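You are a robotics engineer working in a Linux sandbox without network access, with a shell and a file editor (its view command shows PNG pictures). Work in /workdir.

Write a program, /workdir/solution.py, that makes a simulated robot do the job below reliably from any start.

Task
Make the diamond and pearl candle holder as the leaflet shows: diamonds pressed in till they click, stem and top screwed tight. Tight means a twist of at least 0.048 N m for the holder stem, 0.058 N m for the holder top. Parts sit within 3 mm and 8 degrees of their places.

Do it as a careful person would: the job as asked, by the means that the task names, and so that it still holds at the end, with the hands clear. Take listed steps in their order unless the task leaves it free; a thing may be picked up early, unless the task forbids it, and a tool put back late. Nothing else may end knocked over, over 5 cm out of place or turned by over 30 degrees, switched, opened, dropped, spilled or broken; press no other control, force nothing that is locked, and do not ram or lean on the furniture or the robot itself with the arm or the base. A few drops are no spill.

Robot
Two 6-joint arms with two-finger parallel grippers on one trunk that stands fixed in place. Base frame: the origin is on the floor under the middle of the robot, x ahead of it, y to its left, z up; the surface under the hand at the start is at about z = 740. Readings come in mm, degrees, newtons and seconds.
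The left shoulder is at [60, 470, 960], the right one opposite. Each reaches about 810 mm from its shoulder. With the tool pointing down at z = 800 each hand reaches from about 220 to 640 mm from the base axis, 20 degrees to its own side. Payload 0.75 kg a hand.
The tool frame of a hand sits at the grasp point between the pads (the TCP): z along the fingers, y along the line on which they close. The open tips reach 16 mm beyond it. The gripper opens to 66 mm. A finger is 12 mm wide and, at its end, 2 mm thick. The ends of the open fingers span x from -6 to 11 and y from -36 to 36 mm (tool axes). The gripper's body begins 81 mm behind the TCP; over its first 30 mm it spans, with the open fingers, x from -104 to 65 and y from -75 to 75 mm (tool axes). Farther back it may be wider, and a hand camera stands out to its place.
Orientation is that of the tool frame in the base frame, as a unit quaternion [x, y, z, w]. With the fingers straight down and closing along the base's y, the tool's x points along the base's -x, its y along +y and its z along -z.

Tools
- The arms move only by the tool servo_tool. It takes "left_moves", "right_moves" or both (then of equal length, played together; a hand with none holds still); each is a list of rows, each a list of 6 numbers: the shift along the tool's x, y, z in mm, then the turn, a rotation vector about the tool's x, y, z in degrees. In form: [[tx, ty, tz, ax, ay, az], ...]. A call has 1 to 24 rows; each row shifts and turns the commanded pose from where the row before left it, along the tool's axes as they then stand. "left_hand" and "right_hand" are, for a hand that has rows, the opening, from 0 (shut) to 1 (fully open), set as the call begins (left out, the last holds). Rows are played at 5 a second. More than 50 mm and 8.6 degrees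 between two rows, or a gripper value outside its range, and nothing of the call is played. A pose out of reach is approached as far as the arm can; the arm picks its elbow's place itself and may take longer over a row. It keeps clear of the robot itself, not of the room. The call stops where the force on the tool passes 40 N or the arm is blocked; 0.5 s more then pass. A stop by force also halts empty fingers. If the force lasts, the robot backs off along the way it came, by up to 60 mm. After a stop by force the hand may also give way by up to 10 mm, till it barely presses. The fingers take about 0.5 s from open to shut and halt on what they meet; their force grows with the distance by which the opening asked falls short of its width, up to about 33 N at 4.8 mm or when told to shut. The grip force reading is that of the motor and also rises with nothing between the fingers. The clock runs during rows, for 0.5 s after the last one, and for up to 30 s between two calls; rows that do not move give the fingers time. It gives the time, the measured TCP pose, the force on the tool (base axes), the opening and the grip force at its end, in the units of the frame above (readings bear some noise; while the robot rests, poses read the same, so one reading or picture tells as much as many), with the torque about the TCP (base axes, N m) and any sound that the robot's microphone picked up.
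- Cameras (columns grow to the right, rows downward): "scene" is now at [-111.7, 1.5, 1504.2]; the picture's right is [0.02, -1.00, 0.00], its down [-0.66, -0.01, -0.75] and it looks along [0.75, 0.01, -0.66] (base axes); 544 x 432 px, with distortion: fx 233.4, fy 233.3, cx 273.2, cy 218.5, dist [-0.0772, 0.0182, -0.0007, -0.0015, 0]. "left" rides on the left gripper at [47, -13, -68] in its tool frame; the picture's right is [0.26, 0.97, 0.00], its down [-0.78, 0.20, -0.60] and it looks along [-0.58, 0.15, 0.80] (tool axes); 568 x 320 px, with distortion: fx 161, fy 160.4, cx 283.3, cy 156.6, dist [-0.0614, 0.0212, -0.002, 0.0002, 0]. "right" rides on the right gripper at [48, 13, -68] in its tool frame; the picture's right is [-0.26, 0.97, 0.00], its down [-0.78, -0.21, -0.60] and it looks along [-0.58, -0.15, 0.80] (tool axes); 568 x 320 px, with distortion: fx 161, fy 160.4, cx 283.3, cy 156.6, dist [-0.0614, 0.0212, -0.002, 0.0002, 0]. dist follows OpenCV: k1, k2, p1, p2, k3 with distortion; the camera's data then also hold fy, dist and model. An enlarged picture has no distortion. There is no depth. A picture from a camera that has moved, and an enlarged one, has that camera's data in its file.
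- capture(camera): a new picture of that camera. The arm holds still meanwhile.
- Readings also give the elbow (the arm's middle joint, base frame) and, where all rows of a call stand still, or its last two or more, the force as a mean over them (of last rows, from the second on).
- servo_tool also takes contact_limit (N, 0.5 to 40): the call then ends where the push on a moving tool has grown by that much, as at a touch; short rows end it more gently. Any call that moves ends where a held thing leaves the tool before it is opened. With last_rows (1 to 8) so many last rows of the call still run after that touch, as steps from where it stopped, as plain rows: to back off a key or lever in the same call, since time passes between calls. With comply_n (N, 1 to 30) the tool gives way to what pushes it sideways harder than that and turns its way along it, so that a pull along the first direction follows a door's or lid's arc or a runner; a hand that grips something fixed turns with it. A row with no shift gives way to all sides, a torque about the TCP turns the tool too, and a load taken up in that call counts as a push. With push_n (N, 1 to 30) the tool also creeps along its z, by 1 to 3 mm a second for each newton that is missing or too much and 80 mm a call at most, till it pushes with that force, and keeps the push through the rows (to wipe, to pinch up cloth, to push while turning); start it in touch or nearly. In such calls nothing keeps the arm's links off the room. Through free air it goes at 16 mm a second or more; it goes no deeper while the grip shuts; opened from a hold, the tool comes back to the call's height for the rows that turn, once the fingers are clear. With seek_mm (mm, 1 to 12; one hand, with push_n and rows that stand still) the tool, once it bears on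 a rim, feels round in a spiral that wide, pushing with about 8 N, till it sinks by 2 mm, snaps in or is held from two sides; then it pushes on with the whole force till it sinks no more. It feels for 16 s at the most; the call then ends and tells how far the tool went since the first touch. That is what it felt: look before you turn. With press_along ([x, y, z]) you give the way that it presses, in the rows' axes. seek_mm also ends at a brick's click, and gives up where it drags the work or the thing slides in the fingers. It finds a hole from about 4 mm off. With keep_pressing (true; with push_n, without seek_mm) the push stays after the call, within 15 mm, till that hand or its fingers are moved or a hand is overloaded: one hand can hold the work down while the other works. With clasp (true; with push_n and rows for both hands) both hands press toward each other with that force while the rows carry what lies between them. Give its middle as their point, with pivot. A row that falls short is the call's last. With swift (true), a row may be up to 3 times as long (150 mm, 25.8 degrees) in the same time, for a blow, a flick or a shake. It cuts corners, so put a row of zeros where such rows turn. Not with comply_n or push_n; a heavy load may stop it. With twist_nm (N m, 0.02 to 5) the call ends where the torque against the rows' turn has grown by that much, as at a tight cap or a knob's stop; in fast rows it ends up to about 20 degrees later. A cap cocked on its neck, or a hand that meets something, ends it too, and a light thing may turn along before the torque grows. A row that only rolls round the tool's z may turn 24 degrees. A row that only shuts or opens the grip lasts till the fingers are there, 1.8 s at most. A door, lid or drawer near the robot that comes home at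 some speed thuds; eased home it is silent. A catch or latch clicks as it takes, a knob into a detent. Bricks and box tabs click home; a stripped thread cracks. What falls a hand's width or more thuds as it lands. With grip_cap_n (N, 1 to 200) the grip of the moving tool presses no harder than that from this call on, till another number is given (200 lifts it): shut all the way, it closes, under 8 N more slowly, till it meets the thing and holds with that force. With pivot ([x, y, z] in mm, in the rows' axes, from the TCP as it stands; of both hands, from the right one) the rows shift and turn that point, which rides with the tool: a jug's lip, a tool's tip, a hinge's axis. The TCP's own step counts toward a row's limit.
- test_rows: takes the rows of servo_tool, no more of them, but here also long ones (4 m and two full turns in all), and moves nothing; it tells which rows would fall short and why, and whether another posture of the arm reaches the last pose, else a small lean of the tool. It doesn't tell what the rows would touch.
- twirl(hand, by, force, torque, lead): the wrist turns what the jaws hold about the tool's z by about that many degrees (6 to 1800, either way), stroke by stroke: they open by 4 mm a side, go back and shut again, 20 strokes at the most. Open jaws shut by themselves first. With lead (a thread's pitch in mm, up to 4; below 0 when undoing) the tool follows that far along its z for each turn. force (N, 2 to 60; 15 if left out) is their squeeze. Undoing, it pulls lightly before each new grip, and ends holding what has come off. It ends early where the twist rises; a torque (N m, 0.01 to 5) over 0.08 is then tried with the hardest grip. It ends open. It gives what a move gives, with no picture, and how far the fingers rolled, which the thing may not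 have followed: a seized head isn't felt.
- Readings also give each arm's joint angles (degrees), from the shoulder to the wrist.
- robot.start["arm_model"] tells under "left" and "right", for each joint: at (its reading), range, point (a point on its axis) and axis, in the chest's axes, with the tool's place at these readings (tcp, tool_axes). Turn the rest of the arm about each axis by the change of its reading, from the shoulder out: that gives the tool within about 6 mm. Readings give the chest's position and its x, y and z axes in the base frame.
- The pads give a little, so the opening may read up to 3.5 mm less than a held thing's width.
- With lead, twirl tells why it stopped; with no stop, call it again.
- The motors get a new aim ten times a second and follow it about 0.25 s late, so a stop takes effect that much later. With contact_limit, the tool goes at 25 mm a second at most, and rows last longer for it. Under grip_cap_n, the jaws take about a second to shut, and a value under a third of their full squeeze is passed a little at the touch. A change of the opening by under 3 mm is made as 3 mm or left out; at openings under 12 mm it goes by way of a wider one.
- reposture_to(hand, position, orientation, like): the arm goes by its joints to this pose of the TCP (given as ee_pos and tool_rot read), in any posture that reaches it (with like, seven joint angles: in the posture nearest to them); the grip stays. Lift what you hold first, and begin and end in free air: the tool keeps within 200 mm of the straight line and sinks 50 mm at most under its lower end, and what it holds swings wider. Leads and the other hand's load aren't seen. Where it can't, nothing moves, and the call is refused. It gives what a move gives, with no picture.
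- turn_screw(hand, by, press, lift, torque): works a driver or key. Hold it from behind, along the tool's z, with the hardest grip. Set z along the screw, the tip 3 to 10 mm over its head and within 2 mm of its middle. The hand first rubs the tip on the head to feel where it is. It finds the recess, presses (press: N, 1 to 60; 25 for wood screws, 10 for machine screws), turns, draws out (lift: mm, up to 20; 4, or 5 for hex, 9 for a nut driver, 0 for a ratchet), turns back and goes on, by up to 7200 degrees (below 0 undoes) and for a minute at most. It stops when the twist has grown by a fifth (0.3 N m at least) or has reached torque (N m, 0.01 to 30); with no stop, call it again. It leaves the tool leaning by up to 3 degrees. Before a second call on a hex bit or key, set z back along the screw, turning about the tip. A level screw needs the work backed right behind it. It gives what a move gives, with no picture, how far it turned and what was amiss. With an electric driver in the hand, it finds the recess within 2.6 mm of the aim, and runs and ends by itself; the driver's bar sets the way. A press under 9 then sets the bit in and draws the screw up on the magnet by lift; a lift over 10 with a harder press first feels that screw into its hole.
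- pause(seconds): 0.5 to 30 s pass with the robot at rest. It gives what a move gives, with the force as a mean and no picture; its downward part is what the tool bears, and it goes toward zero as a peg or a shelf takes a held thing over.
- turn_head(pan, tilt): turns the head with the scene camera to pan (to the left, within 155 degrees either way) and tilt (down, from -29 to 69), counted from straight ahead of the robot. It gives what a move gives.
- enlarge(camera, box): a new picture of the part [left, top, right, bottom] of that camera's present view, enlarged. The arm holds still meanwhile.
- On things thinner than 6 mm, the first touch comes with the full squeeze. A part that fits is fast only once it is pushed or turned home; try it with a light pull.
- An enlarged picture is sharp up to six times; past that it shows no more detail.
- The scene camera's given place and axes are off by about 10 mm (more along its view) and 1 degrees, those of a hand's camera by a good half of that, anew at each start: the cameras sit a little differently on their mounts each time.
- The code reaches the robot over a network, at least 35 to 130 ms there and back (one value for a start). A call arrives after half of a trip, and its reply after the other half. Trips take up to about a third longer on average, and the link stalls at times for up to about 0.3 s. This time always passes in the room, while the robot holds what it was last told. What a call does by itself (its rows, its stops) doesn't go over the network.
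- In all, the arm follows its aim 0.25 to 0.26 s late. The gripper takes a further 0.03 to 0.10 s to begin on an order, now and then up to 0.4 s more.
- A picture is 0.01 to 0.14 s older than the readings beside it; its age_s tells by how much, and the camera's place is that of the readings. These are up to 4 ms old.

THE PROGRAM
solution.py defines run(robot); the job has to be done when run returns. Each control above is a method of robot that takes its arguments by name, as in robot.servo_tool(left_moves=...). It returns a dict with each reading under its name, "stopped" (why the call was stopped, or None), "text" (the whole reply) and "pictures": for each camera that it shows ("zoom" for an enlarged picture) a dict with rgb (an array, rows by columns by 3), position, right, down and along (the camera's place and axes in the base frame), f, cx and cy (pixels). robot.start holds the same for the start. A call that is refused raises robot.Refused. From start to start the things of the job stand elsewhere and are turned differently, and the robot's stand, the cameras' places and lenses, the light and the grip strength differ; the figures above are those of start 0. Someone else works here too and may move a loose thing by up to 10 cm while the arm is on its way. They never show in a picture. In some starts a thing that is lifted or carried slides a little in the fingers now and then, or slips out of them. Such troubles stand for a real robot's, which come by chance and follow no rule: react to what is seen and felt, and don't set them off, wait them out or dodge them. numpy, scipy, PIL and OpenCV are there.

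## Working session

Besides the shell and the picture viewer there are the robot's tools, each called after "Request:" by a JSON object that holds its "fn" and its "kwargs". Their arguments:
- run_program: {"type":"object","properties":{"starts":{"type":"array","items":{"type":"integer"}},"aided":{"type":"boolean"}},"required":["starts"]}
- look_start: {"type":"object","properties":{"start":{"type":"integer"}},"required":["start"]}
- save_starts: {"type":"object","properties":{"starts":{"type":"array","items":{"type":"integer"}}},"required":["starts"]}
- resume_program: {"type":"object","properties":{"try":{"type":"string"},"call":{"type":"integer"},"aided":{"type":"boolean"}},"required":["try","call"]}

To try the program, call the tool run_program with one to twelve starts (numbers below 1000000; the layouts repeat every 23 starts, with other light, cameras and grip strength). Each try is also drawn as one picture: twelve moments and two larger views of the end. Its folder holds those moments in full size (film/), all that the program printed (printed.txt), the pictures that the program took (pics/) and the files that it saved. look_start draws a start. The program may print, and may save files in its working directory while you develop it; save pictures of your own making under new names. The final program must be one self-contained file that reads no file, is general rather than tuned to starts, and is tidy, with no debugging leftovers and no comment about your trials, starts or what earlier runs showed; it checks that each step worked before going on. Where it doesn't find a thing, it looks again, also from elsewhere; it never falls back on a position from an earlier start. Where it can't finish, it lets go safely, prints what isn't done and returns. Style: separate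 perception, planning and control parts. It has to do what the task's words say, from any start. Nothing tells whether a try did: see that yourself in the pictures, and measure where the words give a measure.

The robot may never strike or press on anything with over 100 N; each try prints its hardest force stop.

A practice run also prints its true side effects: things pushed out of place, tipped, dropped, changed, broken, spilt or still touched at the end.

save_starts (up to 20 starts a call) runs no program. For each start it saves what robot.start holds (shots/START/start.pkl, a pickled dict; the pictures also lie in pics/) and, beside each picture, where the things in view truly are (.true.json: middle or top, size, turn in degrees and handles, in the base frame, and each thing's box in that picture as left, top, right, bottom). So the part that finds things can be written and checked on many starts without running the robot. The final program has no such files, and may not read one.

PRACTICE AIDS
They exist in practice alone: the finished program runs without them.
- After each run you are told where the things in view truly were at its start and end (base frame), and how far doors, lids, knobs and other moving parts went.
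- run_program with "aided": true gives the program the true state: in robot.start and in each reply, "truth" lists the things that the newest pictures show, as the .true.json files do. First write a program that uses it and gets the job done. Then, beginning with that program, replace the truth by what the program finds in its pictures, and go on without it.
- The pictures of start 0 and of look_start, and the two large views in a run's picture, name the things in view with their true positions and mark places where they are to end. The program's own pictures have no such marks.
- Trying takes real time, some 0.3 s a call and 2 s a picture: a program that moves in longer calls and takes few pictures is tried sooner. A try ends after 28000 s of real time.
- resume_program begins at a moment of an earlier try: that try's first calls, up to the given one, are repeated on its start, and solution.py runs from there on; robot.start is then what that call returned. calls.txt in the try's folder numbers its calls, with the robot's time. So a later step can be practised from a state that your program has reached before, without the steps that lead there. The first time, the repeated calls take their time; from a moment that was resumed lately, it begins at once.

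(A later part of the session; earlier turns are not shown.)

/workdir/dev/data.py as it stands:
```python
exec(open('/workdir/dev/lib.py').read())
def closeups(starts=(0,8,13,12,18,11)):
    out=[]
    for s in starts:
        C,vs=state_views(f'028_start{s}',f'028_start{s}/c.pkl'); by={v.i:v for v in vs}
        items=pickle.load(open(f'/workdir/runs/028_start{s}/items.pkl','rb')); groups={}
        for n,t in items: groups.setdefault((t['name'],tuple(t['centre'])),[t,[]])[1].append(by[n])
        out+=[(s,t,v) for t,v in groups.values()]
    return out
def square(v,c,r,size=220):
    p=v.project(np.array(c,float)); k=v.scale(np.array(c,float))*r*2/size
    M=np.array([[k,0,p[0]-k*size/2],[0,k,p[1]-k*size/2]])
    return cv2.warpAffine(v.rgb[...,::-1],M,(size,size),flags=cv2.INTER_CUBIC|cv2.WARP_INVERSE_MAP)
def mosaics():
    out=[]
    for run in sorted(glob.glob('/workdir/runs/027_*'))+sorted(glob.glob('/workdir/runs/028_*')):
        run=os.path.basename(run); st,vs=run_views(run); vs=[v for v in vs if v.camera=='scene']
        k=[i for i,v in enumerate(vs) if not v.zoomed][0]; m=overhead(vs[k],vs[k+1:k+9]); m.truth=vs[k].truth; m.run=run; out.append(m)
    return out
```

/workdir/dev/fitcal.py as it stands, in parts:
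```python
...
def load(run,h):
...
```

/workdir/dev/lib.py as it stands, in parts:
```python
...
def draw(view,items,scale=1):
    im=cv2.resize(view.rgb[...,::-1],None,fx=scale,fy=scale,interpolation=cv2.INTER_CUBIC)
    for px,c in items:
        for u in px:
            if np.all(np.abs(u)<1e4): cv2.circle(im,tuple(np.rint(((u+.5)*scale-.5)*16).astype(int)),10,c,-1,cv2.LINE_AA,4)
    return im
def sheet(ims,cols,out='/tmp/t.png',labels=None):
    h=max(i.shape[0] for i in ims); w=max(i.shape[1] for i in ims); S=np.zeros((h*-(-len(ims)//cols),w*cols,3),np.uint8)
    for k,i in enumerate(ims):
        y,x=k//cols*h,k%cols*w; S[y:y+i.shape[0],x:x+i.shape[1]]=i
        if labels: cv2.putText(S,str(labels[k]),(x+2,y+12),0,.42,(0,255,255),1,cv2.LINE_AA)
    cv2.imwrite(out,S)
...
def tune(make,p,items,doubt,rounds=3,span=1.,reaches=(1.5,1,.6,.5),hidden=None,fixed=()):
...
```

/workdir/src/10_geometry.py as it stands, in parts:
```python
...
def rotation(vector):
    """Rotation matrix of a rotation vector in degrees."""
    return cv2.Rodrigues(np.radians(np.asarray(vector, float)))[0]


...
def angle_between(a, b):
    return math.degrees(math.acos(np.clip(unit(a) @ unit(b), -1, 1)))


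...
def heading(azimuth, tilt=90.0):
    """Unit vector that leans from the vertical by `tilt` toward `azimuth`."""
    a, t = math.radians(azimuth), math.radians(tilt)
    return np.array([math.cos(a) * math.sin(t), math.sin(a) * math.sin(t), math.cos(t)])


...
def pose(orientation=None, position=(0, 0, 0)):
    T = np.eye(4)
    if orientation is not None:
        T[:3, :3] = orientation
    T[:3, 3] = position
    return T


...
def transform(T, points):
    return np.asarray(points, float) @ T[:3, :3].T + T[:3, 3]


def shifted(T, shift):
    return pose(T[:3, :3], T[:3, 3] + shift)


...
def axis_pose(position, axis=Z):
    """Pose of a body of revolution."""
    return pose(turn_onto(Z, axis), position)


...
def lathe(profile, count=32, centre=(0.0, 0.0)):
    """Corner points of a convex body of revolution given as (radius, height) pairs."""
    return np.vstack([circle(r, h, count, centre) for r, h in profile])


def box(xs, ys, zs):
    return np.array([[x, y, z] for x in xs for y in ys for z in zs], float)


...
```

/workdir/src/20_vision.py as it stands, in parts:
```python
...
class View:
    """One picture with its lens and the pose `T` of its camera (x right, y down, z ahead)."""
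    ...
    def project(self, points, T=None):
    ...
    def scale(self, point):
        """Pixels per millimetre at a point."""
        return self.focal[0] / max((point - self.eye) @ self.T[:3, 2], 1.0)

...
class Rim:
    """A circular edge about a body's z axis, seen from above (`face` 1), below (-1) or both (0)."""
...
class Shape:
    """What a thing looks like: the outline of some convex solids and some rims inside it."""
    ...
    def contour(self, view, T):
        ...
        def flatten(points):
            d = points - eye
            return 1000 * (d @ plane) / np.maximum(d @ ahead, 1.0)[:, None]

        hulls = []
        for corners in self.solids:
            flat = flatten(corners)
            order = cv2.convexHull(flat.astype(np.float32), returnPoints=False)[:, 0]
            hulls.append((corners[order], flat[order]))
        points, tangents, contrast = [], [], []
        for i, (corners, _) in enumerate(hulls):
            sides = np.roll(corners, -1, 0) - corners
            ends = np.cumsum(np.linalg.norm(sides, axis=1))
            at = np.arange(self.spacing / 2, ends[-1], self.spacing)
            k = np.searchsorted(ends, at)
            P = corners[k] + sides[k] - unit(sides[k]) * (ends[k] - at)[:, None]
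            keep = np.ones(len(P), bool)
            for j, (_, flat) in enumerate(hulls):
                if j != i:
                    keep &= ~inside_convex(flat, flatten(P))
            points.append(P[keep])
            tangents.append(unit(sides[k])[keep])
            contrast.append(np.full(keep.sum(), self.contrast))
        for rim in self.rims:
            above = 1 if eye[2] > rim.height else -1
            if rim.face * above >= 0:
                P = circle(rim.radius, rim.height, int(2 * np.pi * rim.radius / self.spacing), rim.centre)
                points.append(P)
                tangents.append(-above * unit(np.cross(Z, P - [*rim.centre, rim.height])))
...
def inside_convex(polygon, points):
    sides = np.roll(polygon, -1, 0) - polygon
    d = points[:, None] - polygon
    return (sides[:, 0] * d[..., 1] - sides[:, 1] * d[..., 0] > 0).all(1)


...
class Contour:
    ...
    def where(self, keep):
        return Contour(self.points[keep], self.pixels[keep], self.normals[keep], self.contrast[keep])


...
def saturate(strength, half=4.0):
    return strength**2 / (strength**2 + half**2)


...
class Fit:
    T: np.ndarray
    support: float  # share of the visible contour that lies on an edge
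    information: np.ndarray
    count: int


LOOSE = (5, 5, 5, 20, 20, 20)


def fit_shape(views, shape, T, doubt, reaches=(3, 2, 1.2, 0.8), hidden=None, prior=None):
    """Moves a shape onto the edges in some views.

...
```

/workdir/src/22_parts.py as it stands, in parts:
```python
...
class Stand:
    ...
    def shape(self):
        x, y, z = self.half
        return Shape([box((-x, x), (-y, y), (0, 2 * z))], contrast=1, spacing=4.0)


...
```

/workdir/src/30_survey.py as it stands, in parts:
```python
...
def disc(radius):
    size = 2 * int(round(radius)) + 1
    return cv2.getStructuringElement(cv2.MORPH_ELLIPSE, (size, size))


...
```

View /tmp/t.png

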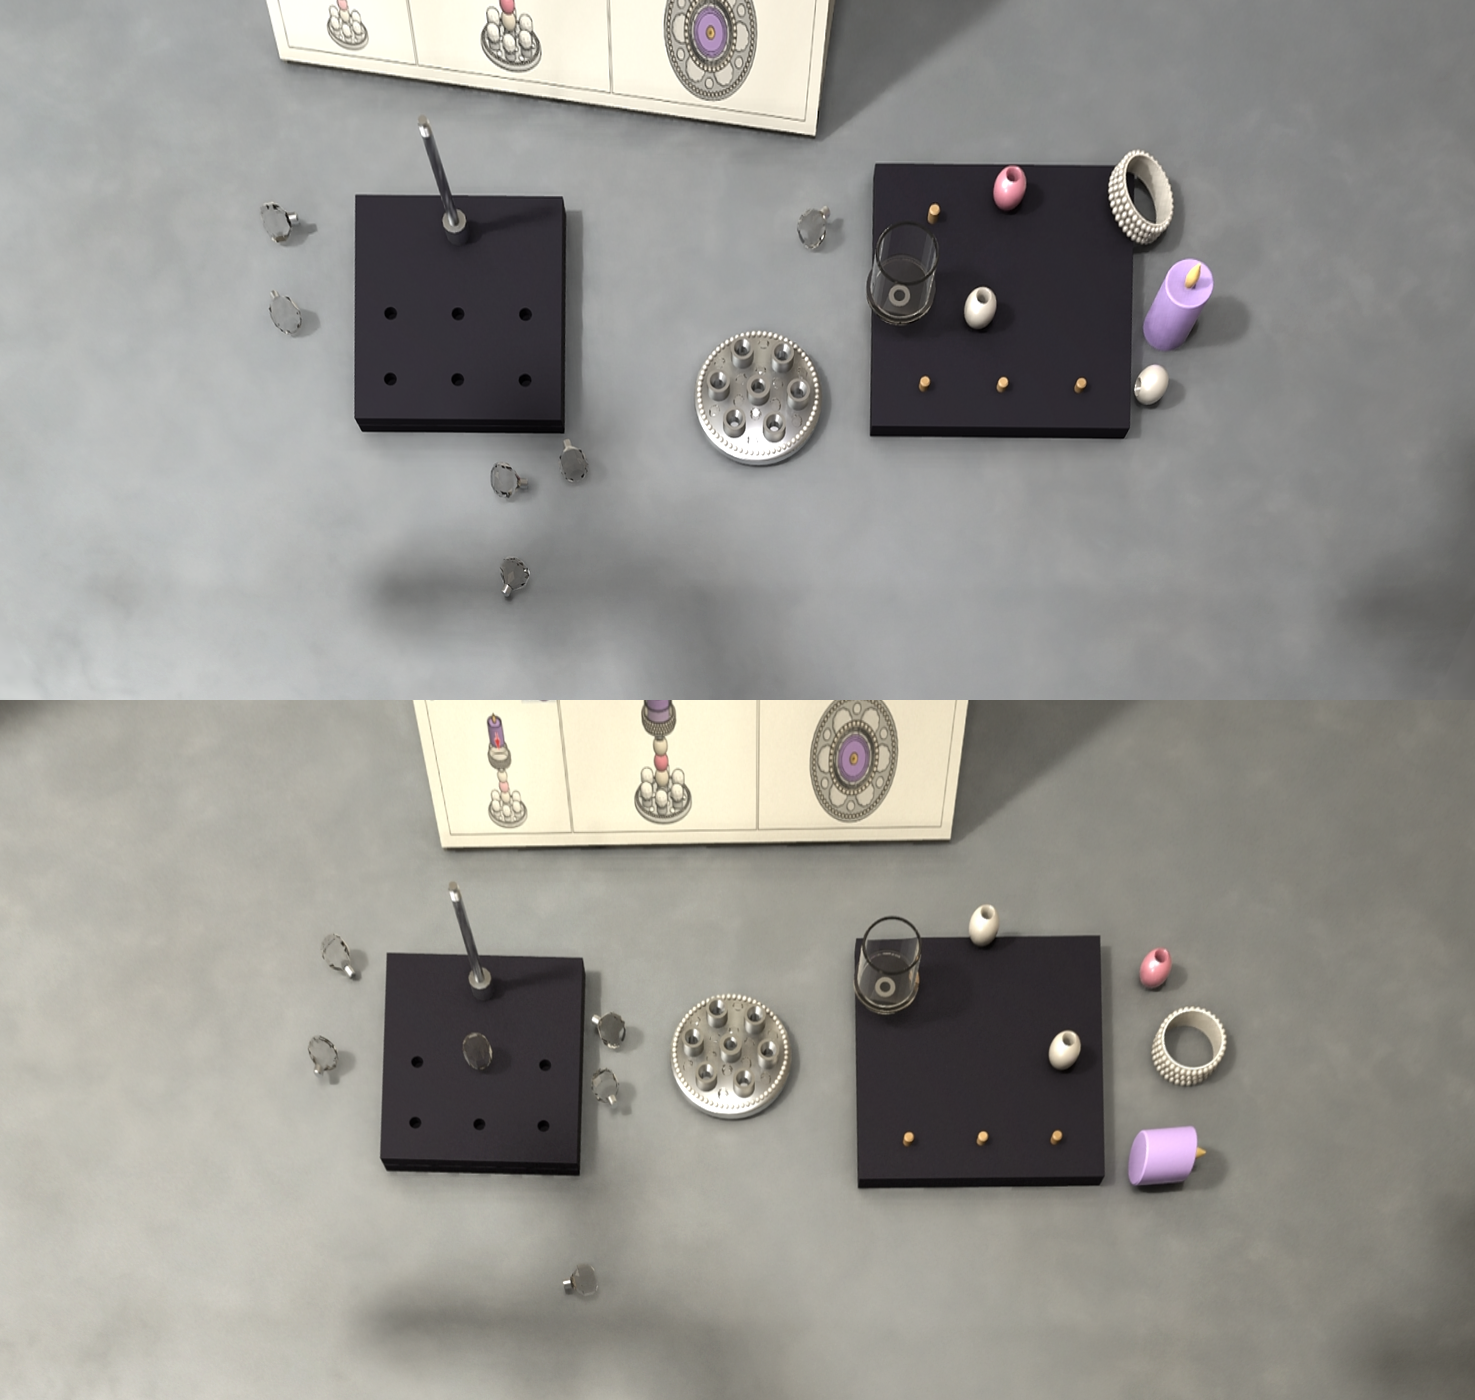

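```bash
cd /workdir; python3 - <<'E'
import re
p='src/20_vision.py'; s=open(p).read()
s=s.replace('''            for j, (_, flat) in enumerate(hulls):
                if j != i:
                    keep &= ~inside_convex(flat, flatten(P))
''','''            for j, (_, flat) in enumerate(hulls):
                if depths[j] < depths[i]:
                    keep &= ~inside_convex(flat, flatten(P))
''').replace('''        points, tangents, contrast = [], [], []
        for i, (corners''','''        depths = [np.linalg.norm(corners.mean(0) - eye) for corners in self.solids]
        points, tangents, contrast = [], [], []
        for i, (corners''')
s=s.replace('''    count: int

''','''    count: int

    @property
    def merit(self):
        """Grows with each edge point that is explained and falls with each that is missing."""
        return (self.support - 0.3) * self.count

''')
s=s.rstrip('\n')+'''


class EdgeMap:
    """A reduced picture that tells, for each of some directions, how near an edge of that direction runs."""

    DIRECTIONS = 12

    def __init__(self, view, shrink):
        self.view, self.shrink = view, shrink
        dx, dy = (np.clip(10 * view.gradient[..., k] / view.grain, -3e4, 3e4).astype(np.int16) for k in (0, 1))
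        rows, columns = np.nonzero(cv2.Canny(dx, dy, 22, 35, L2gradient=True))
        gradient = view.gradient[rows, columns]
        maps = np.zeros((self.DIRECTIONS, int(view.height * shrink) + 2, int(view.width * shrink) + 2), np.float32)
        at = self.direction(gradient), *self.cells(np.c_[rows, columns]).T
        np.maximum.at(maps, at, saturate(np.linalg.norm(gradient, axis=1) / view.grain))
        maps = np.maximum(maps, 0.8 * np.maximum(np.roll(maps, 1, 0), np.roll(maps, -1, 0)))
        for layer in maps:
            near = cv2.dilate(layer, np.ones((3, 3)))
            layer[:] = np.maximum.reduce([layer, 0.85 * near, 0.45 * cv2.dilate(near, disc(1))])
        self.maps = maps - 0.15 - 0.6 * cv2.blur(maps.mean(0), (9, 9))

    def direction(self, normals):
        return np.rint(np.arctan2(normals[:, 1], normals[:, 0]) / np.pi * self.DIRECTIONS).astype(int) % self.DIRECTIONS

    def cells(self, pixels):
        return np.rint(pixels * self.shrink).astype(int)

    def erase(self, mask):
        """Makes some pixels count neither for nor against a match."""
        rows, columns = self.cells(np.argwhere(mask)).T
        self.maps[:, rows, columns] = 0

    def scores(self, contour, moves):
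        """The mean match of a contour after each of some moves, in pixels."""
        moves = self.cells(moves)
        low, size = moves.min(0), np.ptp(moves, axis=0) + 1
        corners = self.cells(contour.pixels) + low
        total = np.zeros(size[::-1], np.float32)
        for (x, y), direction in zip(corners.tolist(), self.direction(contour.normals).tolist()):
            left, top = max(-x, 0), max(-y, 0)
            patch = self.maps[direction, y + top:max(y + size[1], 0), x + left:max(x + size[0], 0)]
            total[top:top + patch.shape[0], left:left + patch.shape[1]] += patch
        return total[moves[:, 1] - low[1], moves[:, 0] - low[0]] / max(len(contour), 1)


def match_shape(edge_maps, shape, poses, shifts, hidden=None):
    """For each pose the shift, out of many, that fits the edges best: pairs of score and pose, best first."""
    found, moves = [], {}
    for T in poses:
        total = np.zeros(len(shifts), np.float32)
        for edges in edge_maps:
            view, key = edges.view, (edges, *T[:3, 3].round(-1))
            if key not in moves:
                moves[key] = view.project(T[:3, 3] + shifts) - view.project(T[:3, 3])
            contour = shape.contour(view, T)
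            contour = contour.where(slice(None, None, len(contour) // 100 + 1)), len(contour)
            seen = contour[0].where(~(hidden or View.covered)(view, transform(T, contour[0].points)))
            total += edges.scores(seen, moves[key]) * contour[1] * len(seen) / len(contour[0])
        found.append((float(total.max()), shifted(T, shifts[total.argmax()])))
    return sorted(found, key=lambda pair: -pair[0])


'''
open(p,'w').write(s)
E
cat > dev/t12.py <<'E'
exec(open('/workdir/dev/data.py').read())
D=[d for d in closeups((0,8,13,12)) if 'diamond' in d[1]['name']]
def diamond(r0=5.5,h0=10,r1=9.3,h1=7.2,r2=11,h2=3.5,h3=-3,r4=8.5,h4=-6.5,r5=3.8,h5=-10.3,rp=3.25,hp=-17):
    return Shape([lathe([(r0,h0),(r1,h1),(r2,h2),(r2,h3),(r4,h4),(r5,h5)],10),lathe([(rp,h5),(rp,hp+.6),(rp-.6,hp)],16)],[Rim(rp-.6,hp,-1)],spacing=.7)
S=diamond(); items=[]; ims=[]; lab=[]
g=np.arange(-14,14.1,.8); shifts=box(g,g,np.arange(-8,8.1,1.))
for s,t,vs in D:
    t0=time.time(); c=np.array(t['centre']); E=[EdgeMap(v,1/(.55*v.scale(c))) for v in vs]
    poses=[axis_pose(c,heading(a,tl)) for tl in(0,63,90,115,140,180) for a in(range(0,360,15) if tl%180 else[0])]
    m=match_shape(E,S,poses,shifts); t1=time.time()
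    f=max((fit_shape(vs,S,T@pose(rotation([0,0,sp])),(10,10,10,3,3,3),(1.5,1,.7,.5)) for _,T in m[:3] for sp in(0,12,24)),key=lambda f:f.merit)
    print(s,t['tilt'],'->',round(angle_between(f.T[:3,2],Z)),f.T[:3,3]-c,round(f.support,2),[round(x[0]) for x in m[:3]],round(t1-t0,1),round(time.time()-t1,1))
    if abs(angle_between(f.T[:3,2],Z)-t['tilt'])<10 and t['tilt']: items.append([vs,f.T])
pickle.dump([i[1] for i in items],open('/tmp/dia.pkl','wb'))
import inspect
p={k:v.default for k,v in inspect.signature(diamond).parameters.items()}
p=tune(diamond,p,items[:12],(5,5,5,2,2,2),rounds=4,span=1.2,reaches=(1,.6,.5),fixed=('hp',))
S=diamond(**p)
for vs,T,*_ in items[:6]:
    for v in vs:
        im=draw(v,[(S.contour(v,T).pixels,(0,255,0))]); h=v.height; ims.append(cv2.resize(im[:,(v.width-h)//2:(v.width+h)//2],(240,240),interpolation=cv2.INTER_AREA))
sheet(ims,6)
E
time python3 dev/t12.py
```

```text
0 90 -> 86 [2.22 0.23 0.44] 0.67 [206, 178, 166] 0.7 0.2
0 0 -> 140 [ 0.92 -3.64  4.45] 0.47 [179, 168, 167] 0.7 0.2
0 90 -> 87 [-1.31  0.23 -0.11] 0.58 [178, 160, 158] 0.7 0.2
0 114 -> 114 [ 3.31 -0.75 -1.36] 0.59 [187, 168, 156] 0.6 0.2
0 90 -> 91 [ 3.43  0.83 -0.17] 0.59 [186, 168, 158] 0.6 0.1
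0 0 -> 65 [ 1.19 -4.06  3.65] 0.57 [180, 177, 175] 0.6 0.2
8 90 -> 87 [-4.74  7.12  0.91] 0.56 [175, 169, 160] 0.6 0.2
8 63 -> 63 [-3.62  5.2   1.45] 0.58 [184, 163, 162] 0.6 0.1
8 116 -> 114 [-0.06  0.32 -1.39] 0.51 [198, 146, 130] 0.6 0.2
8 90 -> 85 [-0.58  4.37  0.48] 0.58 [178, 159, 157] 0.6 0.1
8 180 -> 179 [-1.98  2.31 -2.98] 0.57 [228, 149, 146] 0.6 0.1
8 90 -> 88 [-0.5  -0.7  -0.12] 0.55 [194, 158, 156] 0.6 0.2
13 90 -> 87 [ 5.25 -1.92  1.16] 0.55 [179, 150, 145] 0.6 0.1
13 90 -> 90 [ 6.35 -1.49 -0.85] 0.48 [180, 145, 144] 0.6 0.1
13 63 -> 62 [9.24 2.89 0.58] 0.56 [155, 146, 133] 0.6 0.1
13 90 -> 90 [8.19 4.49 1.22] 0.52 [153, 143, 141] 0.6 0.2
13 90 -> 94 [13.5  -2.87 -0.24] 0.58 [138, 137, 132] 0.6 0.1
13 90 -> 92 [8.72 6.77 0.54] 0.59 [133, 128, 124] 0.6 0.1
12 90 -> 118 [ 6.78 -2.43 -0.64] 0.19 [27, 24, 21] 0.6 0.1
12 90 -> 85 [ 4.16 -0.53  0.55] 0.53 [199, 161, 143] 0.6 0.2
12 90 -> 90 [ 2.58 -3.67  0.59] 0.47 [192, 161, 152] 0.6 0.1
12 63 -> 68 [ 6.41 -0.74  1.24] 0.58 [179, 157, 151] 0.6 0.1
12 0 -> 138 [ 1.78 -2.34  4.83] 0.49 [165, 160, 159] 0.6 0.1
12 90 -> 91 [-0.74 -5.95  0.29] 0.52 [168, 145, 141] 0.6 0.1
{'r0': np.float64(5.26), 'h0': np.float64(10.0), 'r1': np.float64(9.54), 'h1': np.float64(7.2), 'r2': np.float64(11.0), 'h2': np.float64(3.98), 'h3': np.float64(-3.0), 'r4': np.float64(8.26), 'h4': np.float64(-6.5), 'r5': np.float64(4.04), 'h5': np.float64(-10.54), 'rp': np.float64(3.25), 'hp': -17} 1.629 support 0.56
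{'r0': np.float64(5.26), 'h0': np.float64(9.87), 'r1': np.float64(9.67), 'h1': np.float64(7.2), 'r2': np.float64(11.0), 'h2': np.float64(4.24), 'h3': np.float64(-2.87), 'r4': np.float64(8.13), 'h4': np.float64(-6.5), 'r5': np.float64(4.04), 'h5': np.float64(-10.54), 'rp': np.float64(3.25), 'hp': -17} 1.649 support 0.58
{'r0': np.float64(5.48), 'h0': np.float64(9.87), 'r1': np.float64(9.67), 'h1': np.float64(7.2), 'r2': np.float64(11.0), 'h2': np.float64(4.31), 'h3': np.float64(-2.87), 'r4': np.float64(8.13), 'h4': np.float64(-6.5), 'r5': np.float64(4.04), 'h5': np.float64(-10.54), 'rp': np.float64(3.32), 'hp': -17} 1.67 support 0.58
{'r0': np.float64(5.36), 'h0': np.float64(9.83), 'r1': np.float64(9.67), 'h1': np.float64(7.2), 'r2': np.float64(11.0), 'h2': np.float64(4.35), 'h3': np.float64(-2.91), 'r4': np.float64(8.13), 'h4': np.float64(-6.5), 'r5': np.float64(4.04), 'h5': np.float64(-10.54), 'rp': np.float64(3.4), 'hp': -17} 1.675 support 0.59
real	0m37.457s
user	0m37.419s
sys	0m0.266s
```

View /tmp/t.png

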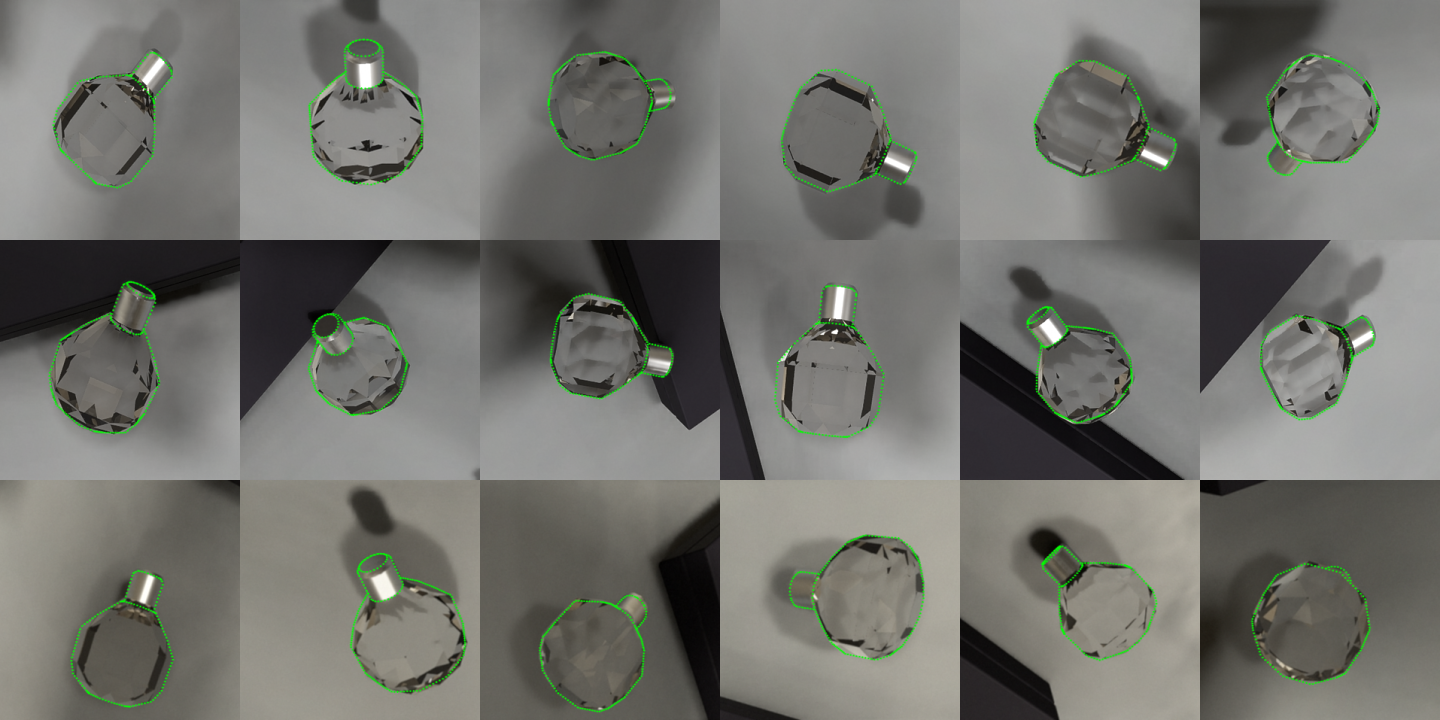

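```bash
cd /workdir; cat > dev/t13.py <<'E'
exec(open('/workdir/dev/data.py').read())
import inspect
A=closeups((0,8,13,12))
def defaults(f): return {k:v.default for k,v in inspect.signature(f).parameters.items()}
def diamond(r0=5.4,h0=9.85,r1=9.7,h1=7.2,r2=11,h2=4.35,h3=-2.9,r4=8.1,h4=-6.5,r5=4,h5=-10.5,rp=3.4,hp=-17):
    return Shape([lathe([(r0,h0),(r1,h1),(r2,h2),(r2,h3),(r4,h4),(r5,h5)],10),lathe([(rp,h5),(rp,hp+.6),(rp-.6,hp)],16)],[Rim(rp-.6,hp,-1)],spacing=.7)
Ts=pickle.load(open('/tmp/dia.pkl','rb')); items=[]
S=diamond()
for s,t,vs in A:
    for T in Ts:
        if 'diamond' in t['name'] and np.linalg.norm(T[:3,3]-t['centre'])<10:
            for v in vs:
                if 60<angle_between(T[:3,3]-v.eye,T[:3,2])<120:
                    f=max((fit_shape([v],S,T@pose(rotation([0,0,sp])),(5,5,5,1,1,1),(1,.7,.5)) for sp in range(0,36,6)),key=lambda f:f.merit)
                    if f.support>.55: items.append([[v],f.T])
print(len(items))
import io,contextlib
b=io.StringIO()
with contextlib.redirect_stdout(b): p=tune(diamond,defaults(diamond),items[:24],(4,4,4,1,1,.5),rounds=4,span=1.5,reaches=(.7,.5,.4),fixed=('hp',))
print({k:float(v) for k,v in p.items()},b.getvalue()[-25:])
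ims=[]
for s,t,vs in A:
    if t['name'] in('holder stem','holder top') and s in(8,13):
        for v in vs[1:]: ims.append(v.rgb[...,::-1])
sheet([cv2.resize(i,None,fx=.8,fy=.8,interpolation=cv2.INTER_AREA) for i in ims],3)
E
python3 dev/t13.py; ls runs/018_start3/pics | tail -20 | tr '\n' ' '
```

```text
31
{'r0': 5.5, 'h0': 9.85, 'r1': 9.7, 'h1': 7.3, 'r2': 11.0, 'h2': 4.53, 'h3': -2.85, 'r4': 7.94, 'h4': -6.5, 'r5': 3.74, 'h5': -11.06, 'rp': 3.49, 'hp': -17.0}  -17} 1.982 support 0.66

184_zoom.json 184_zoom.png 186_zoom.json 186_zoom.png 188_scene.json 188_scene.png 189_zoom.json 189_zoom.png 191_scene.json 191_scene.png 193_scene.json 193_scene.png 196_scene.json 196_scene.png 199_scene.json 199_scene.png 202_scene.json 202_scene.png 205_scene.json 205_scene.png 
```

View /tmp/t.png

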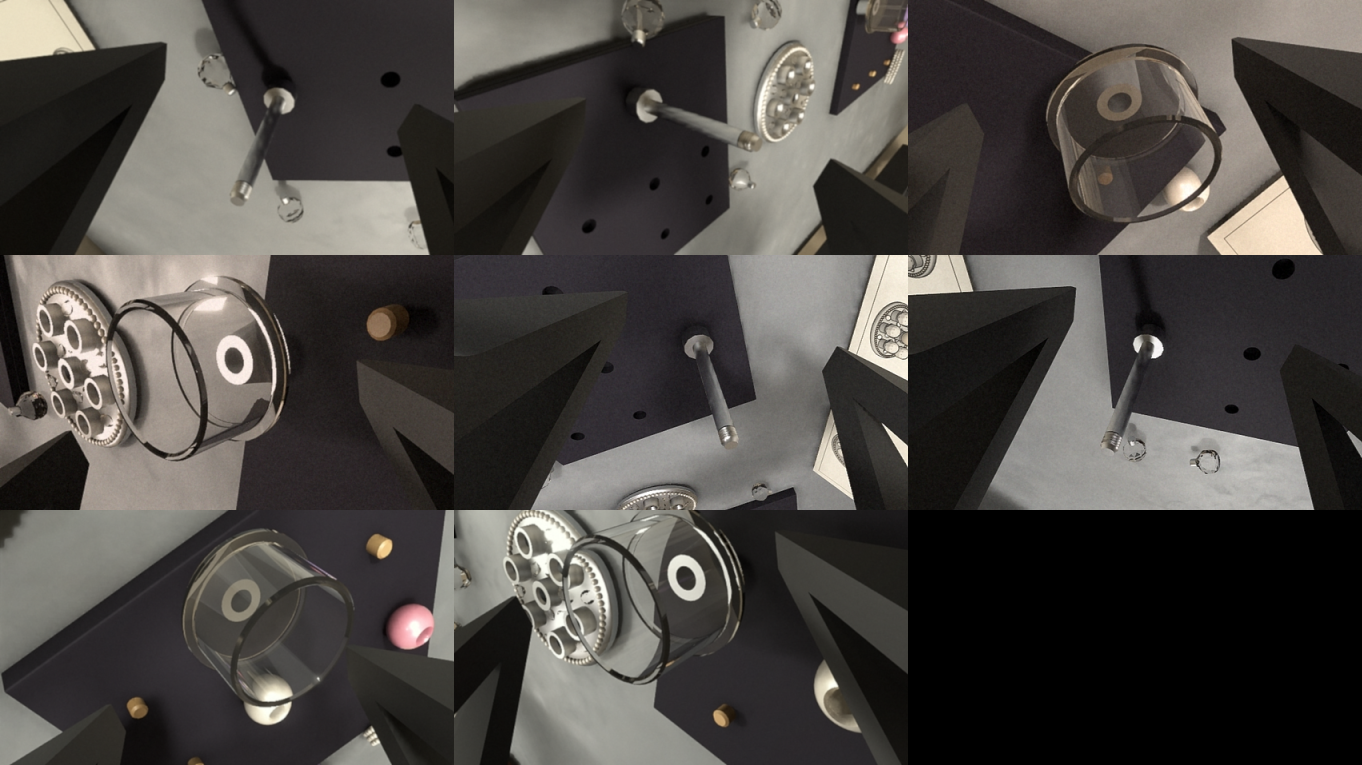

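```bash
cd /workdir; cat > dev/t14.py <<'E'
exec(open('/workdir/dev/data.py').read())
import inspect,io,contextlib
A=closeups((0,8,13,12))
def defaults(f): return {k:v.default for k,v in inspect.signature(f).parameters.items()}
def stem(rc=9,hc=-27,rs=3.7,ht=44.5,rt=3,hb=-37.5):
    return Shape([lathe([(rc,hb),(rc,hc)],24),lathe([(rs,hc),(rs,ht-.8),(rt,ht)],16)],[Rim(rc,hc,1),Rim(rt,ht,1)],spacing=1)
def top(ro=23,ri=20.5,h=23.5,rb=8.4,rh=4.5,hb=-12,rf=26,f1=-4,f0=-7,fl=-4):
    return Shape([lathe([(ro,f1),(ro,h)],40)],[Rim(ro,h,1),Rim(ri,h,1),Rim(rb,hb,1),Rim(rh,hb,1),Rim(rf,f1,1),Rim(rf,f0,0),Rim(ri,fl,1)],spacing=1.2)
ims=[]
for name,mk,span in(('holder stem',stem,2.5),('holder top',top,2)):
    S=mk(); items=[]
    g=np.arange(-16,16.1,.8); shifts=box(g,g,np.arange(-4,4.1,1.))
    for s,t,vs in A:
        if t['name']==name and t['tilt']<3:
            c=np.array(t['centre']); E=[EdgeMap(v,1/(.9*v.scale(c))) for v in vs]
            m=match_shape(E,S,[pose(position=c)],shifts); f=fit_shape(vs,S,m[0][1],(.01,.01,.01,3,3,.5),(2,1.5,1,.7)); print(name,f.T[:3,3]-c,f.support)
            items.append([vs,f.T])
    b=io.StringIO()
    with contextlib.redirect_stdout(b): p=tune(mk,defaults(mk),items,(.01,.01,.01,1,1,.3),rounds=4,span=span,reaches=(1,.7,.5),fixed=('ht','h'))
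    print({k:float(v) for k,v in p.items()},b.getvalue()[-25:],[i[1][2,3].round(1) for i in items]); S=mk(**p)
    for vs,T,_ in items[:2]:
        for v in vs[1:]: ims.append(draw(v,[(S.contour(v,T).pixels,(0,255,0))],.8))
sheet(ims,3)
E
python3 dev/t14.py
```

```text
holder stem [ 1.03 -2.99 -0.95] 0.4998669379139472
holder stem [-2.87  3.07  0.17] 0.6262743611344529
holder stem [ 9.99  0.55 -0.01] 0.5027450142231042
holder stem [ 2.41 -2.56 -0.03] 0.5120205477901117
{'rc': 9.08, 'hc': -27.08, 'rs': 3.9, 'ht': 44.5, 'rt': 2.85, 'hb': -35.44} .44)} 2.181 support 0.56
 [np.float64(792.1), np.float64(793.2), np.float64(793.1), np.float64(793.0)]
holder top [ 2.08 -0.2  -0.33] 0.6098809404545555
holder top [-0.69  5.1  -0.6 ] 0.5497550880042702
holder top [12.2   4.59 -0.12] 0.5210002746923228
holder top [-0.01 -4.88  0.21] 0.5861388713762232
{'ro': 23.07, 'ri': 20.62, 'h': 23.5, 'rb': 8.22, 'rh': 4.25, 'hb': -10.68, 'rf': 26.44, 'f1': -3.67, 'f0': -4.71, 'fl': -5.47} .47)} 2.023 support 0.53
 [np.float64(775.7), np.float64(775.4), np.float64(775.9), np.float64(776.0)]
```

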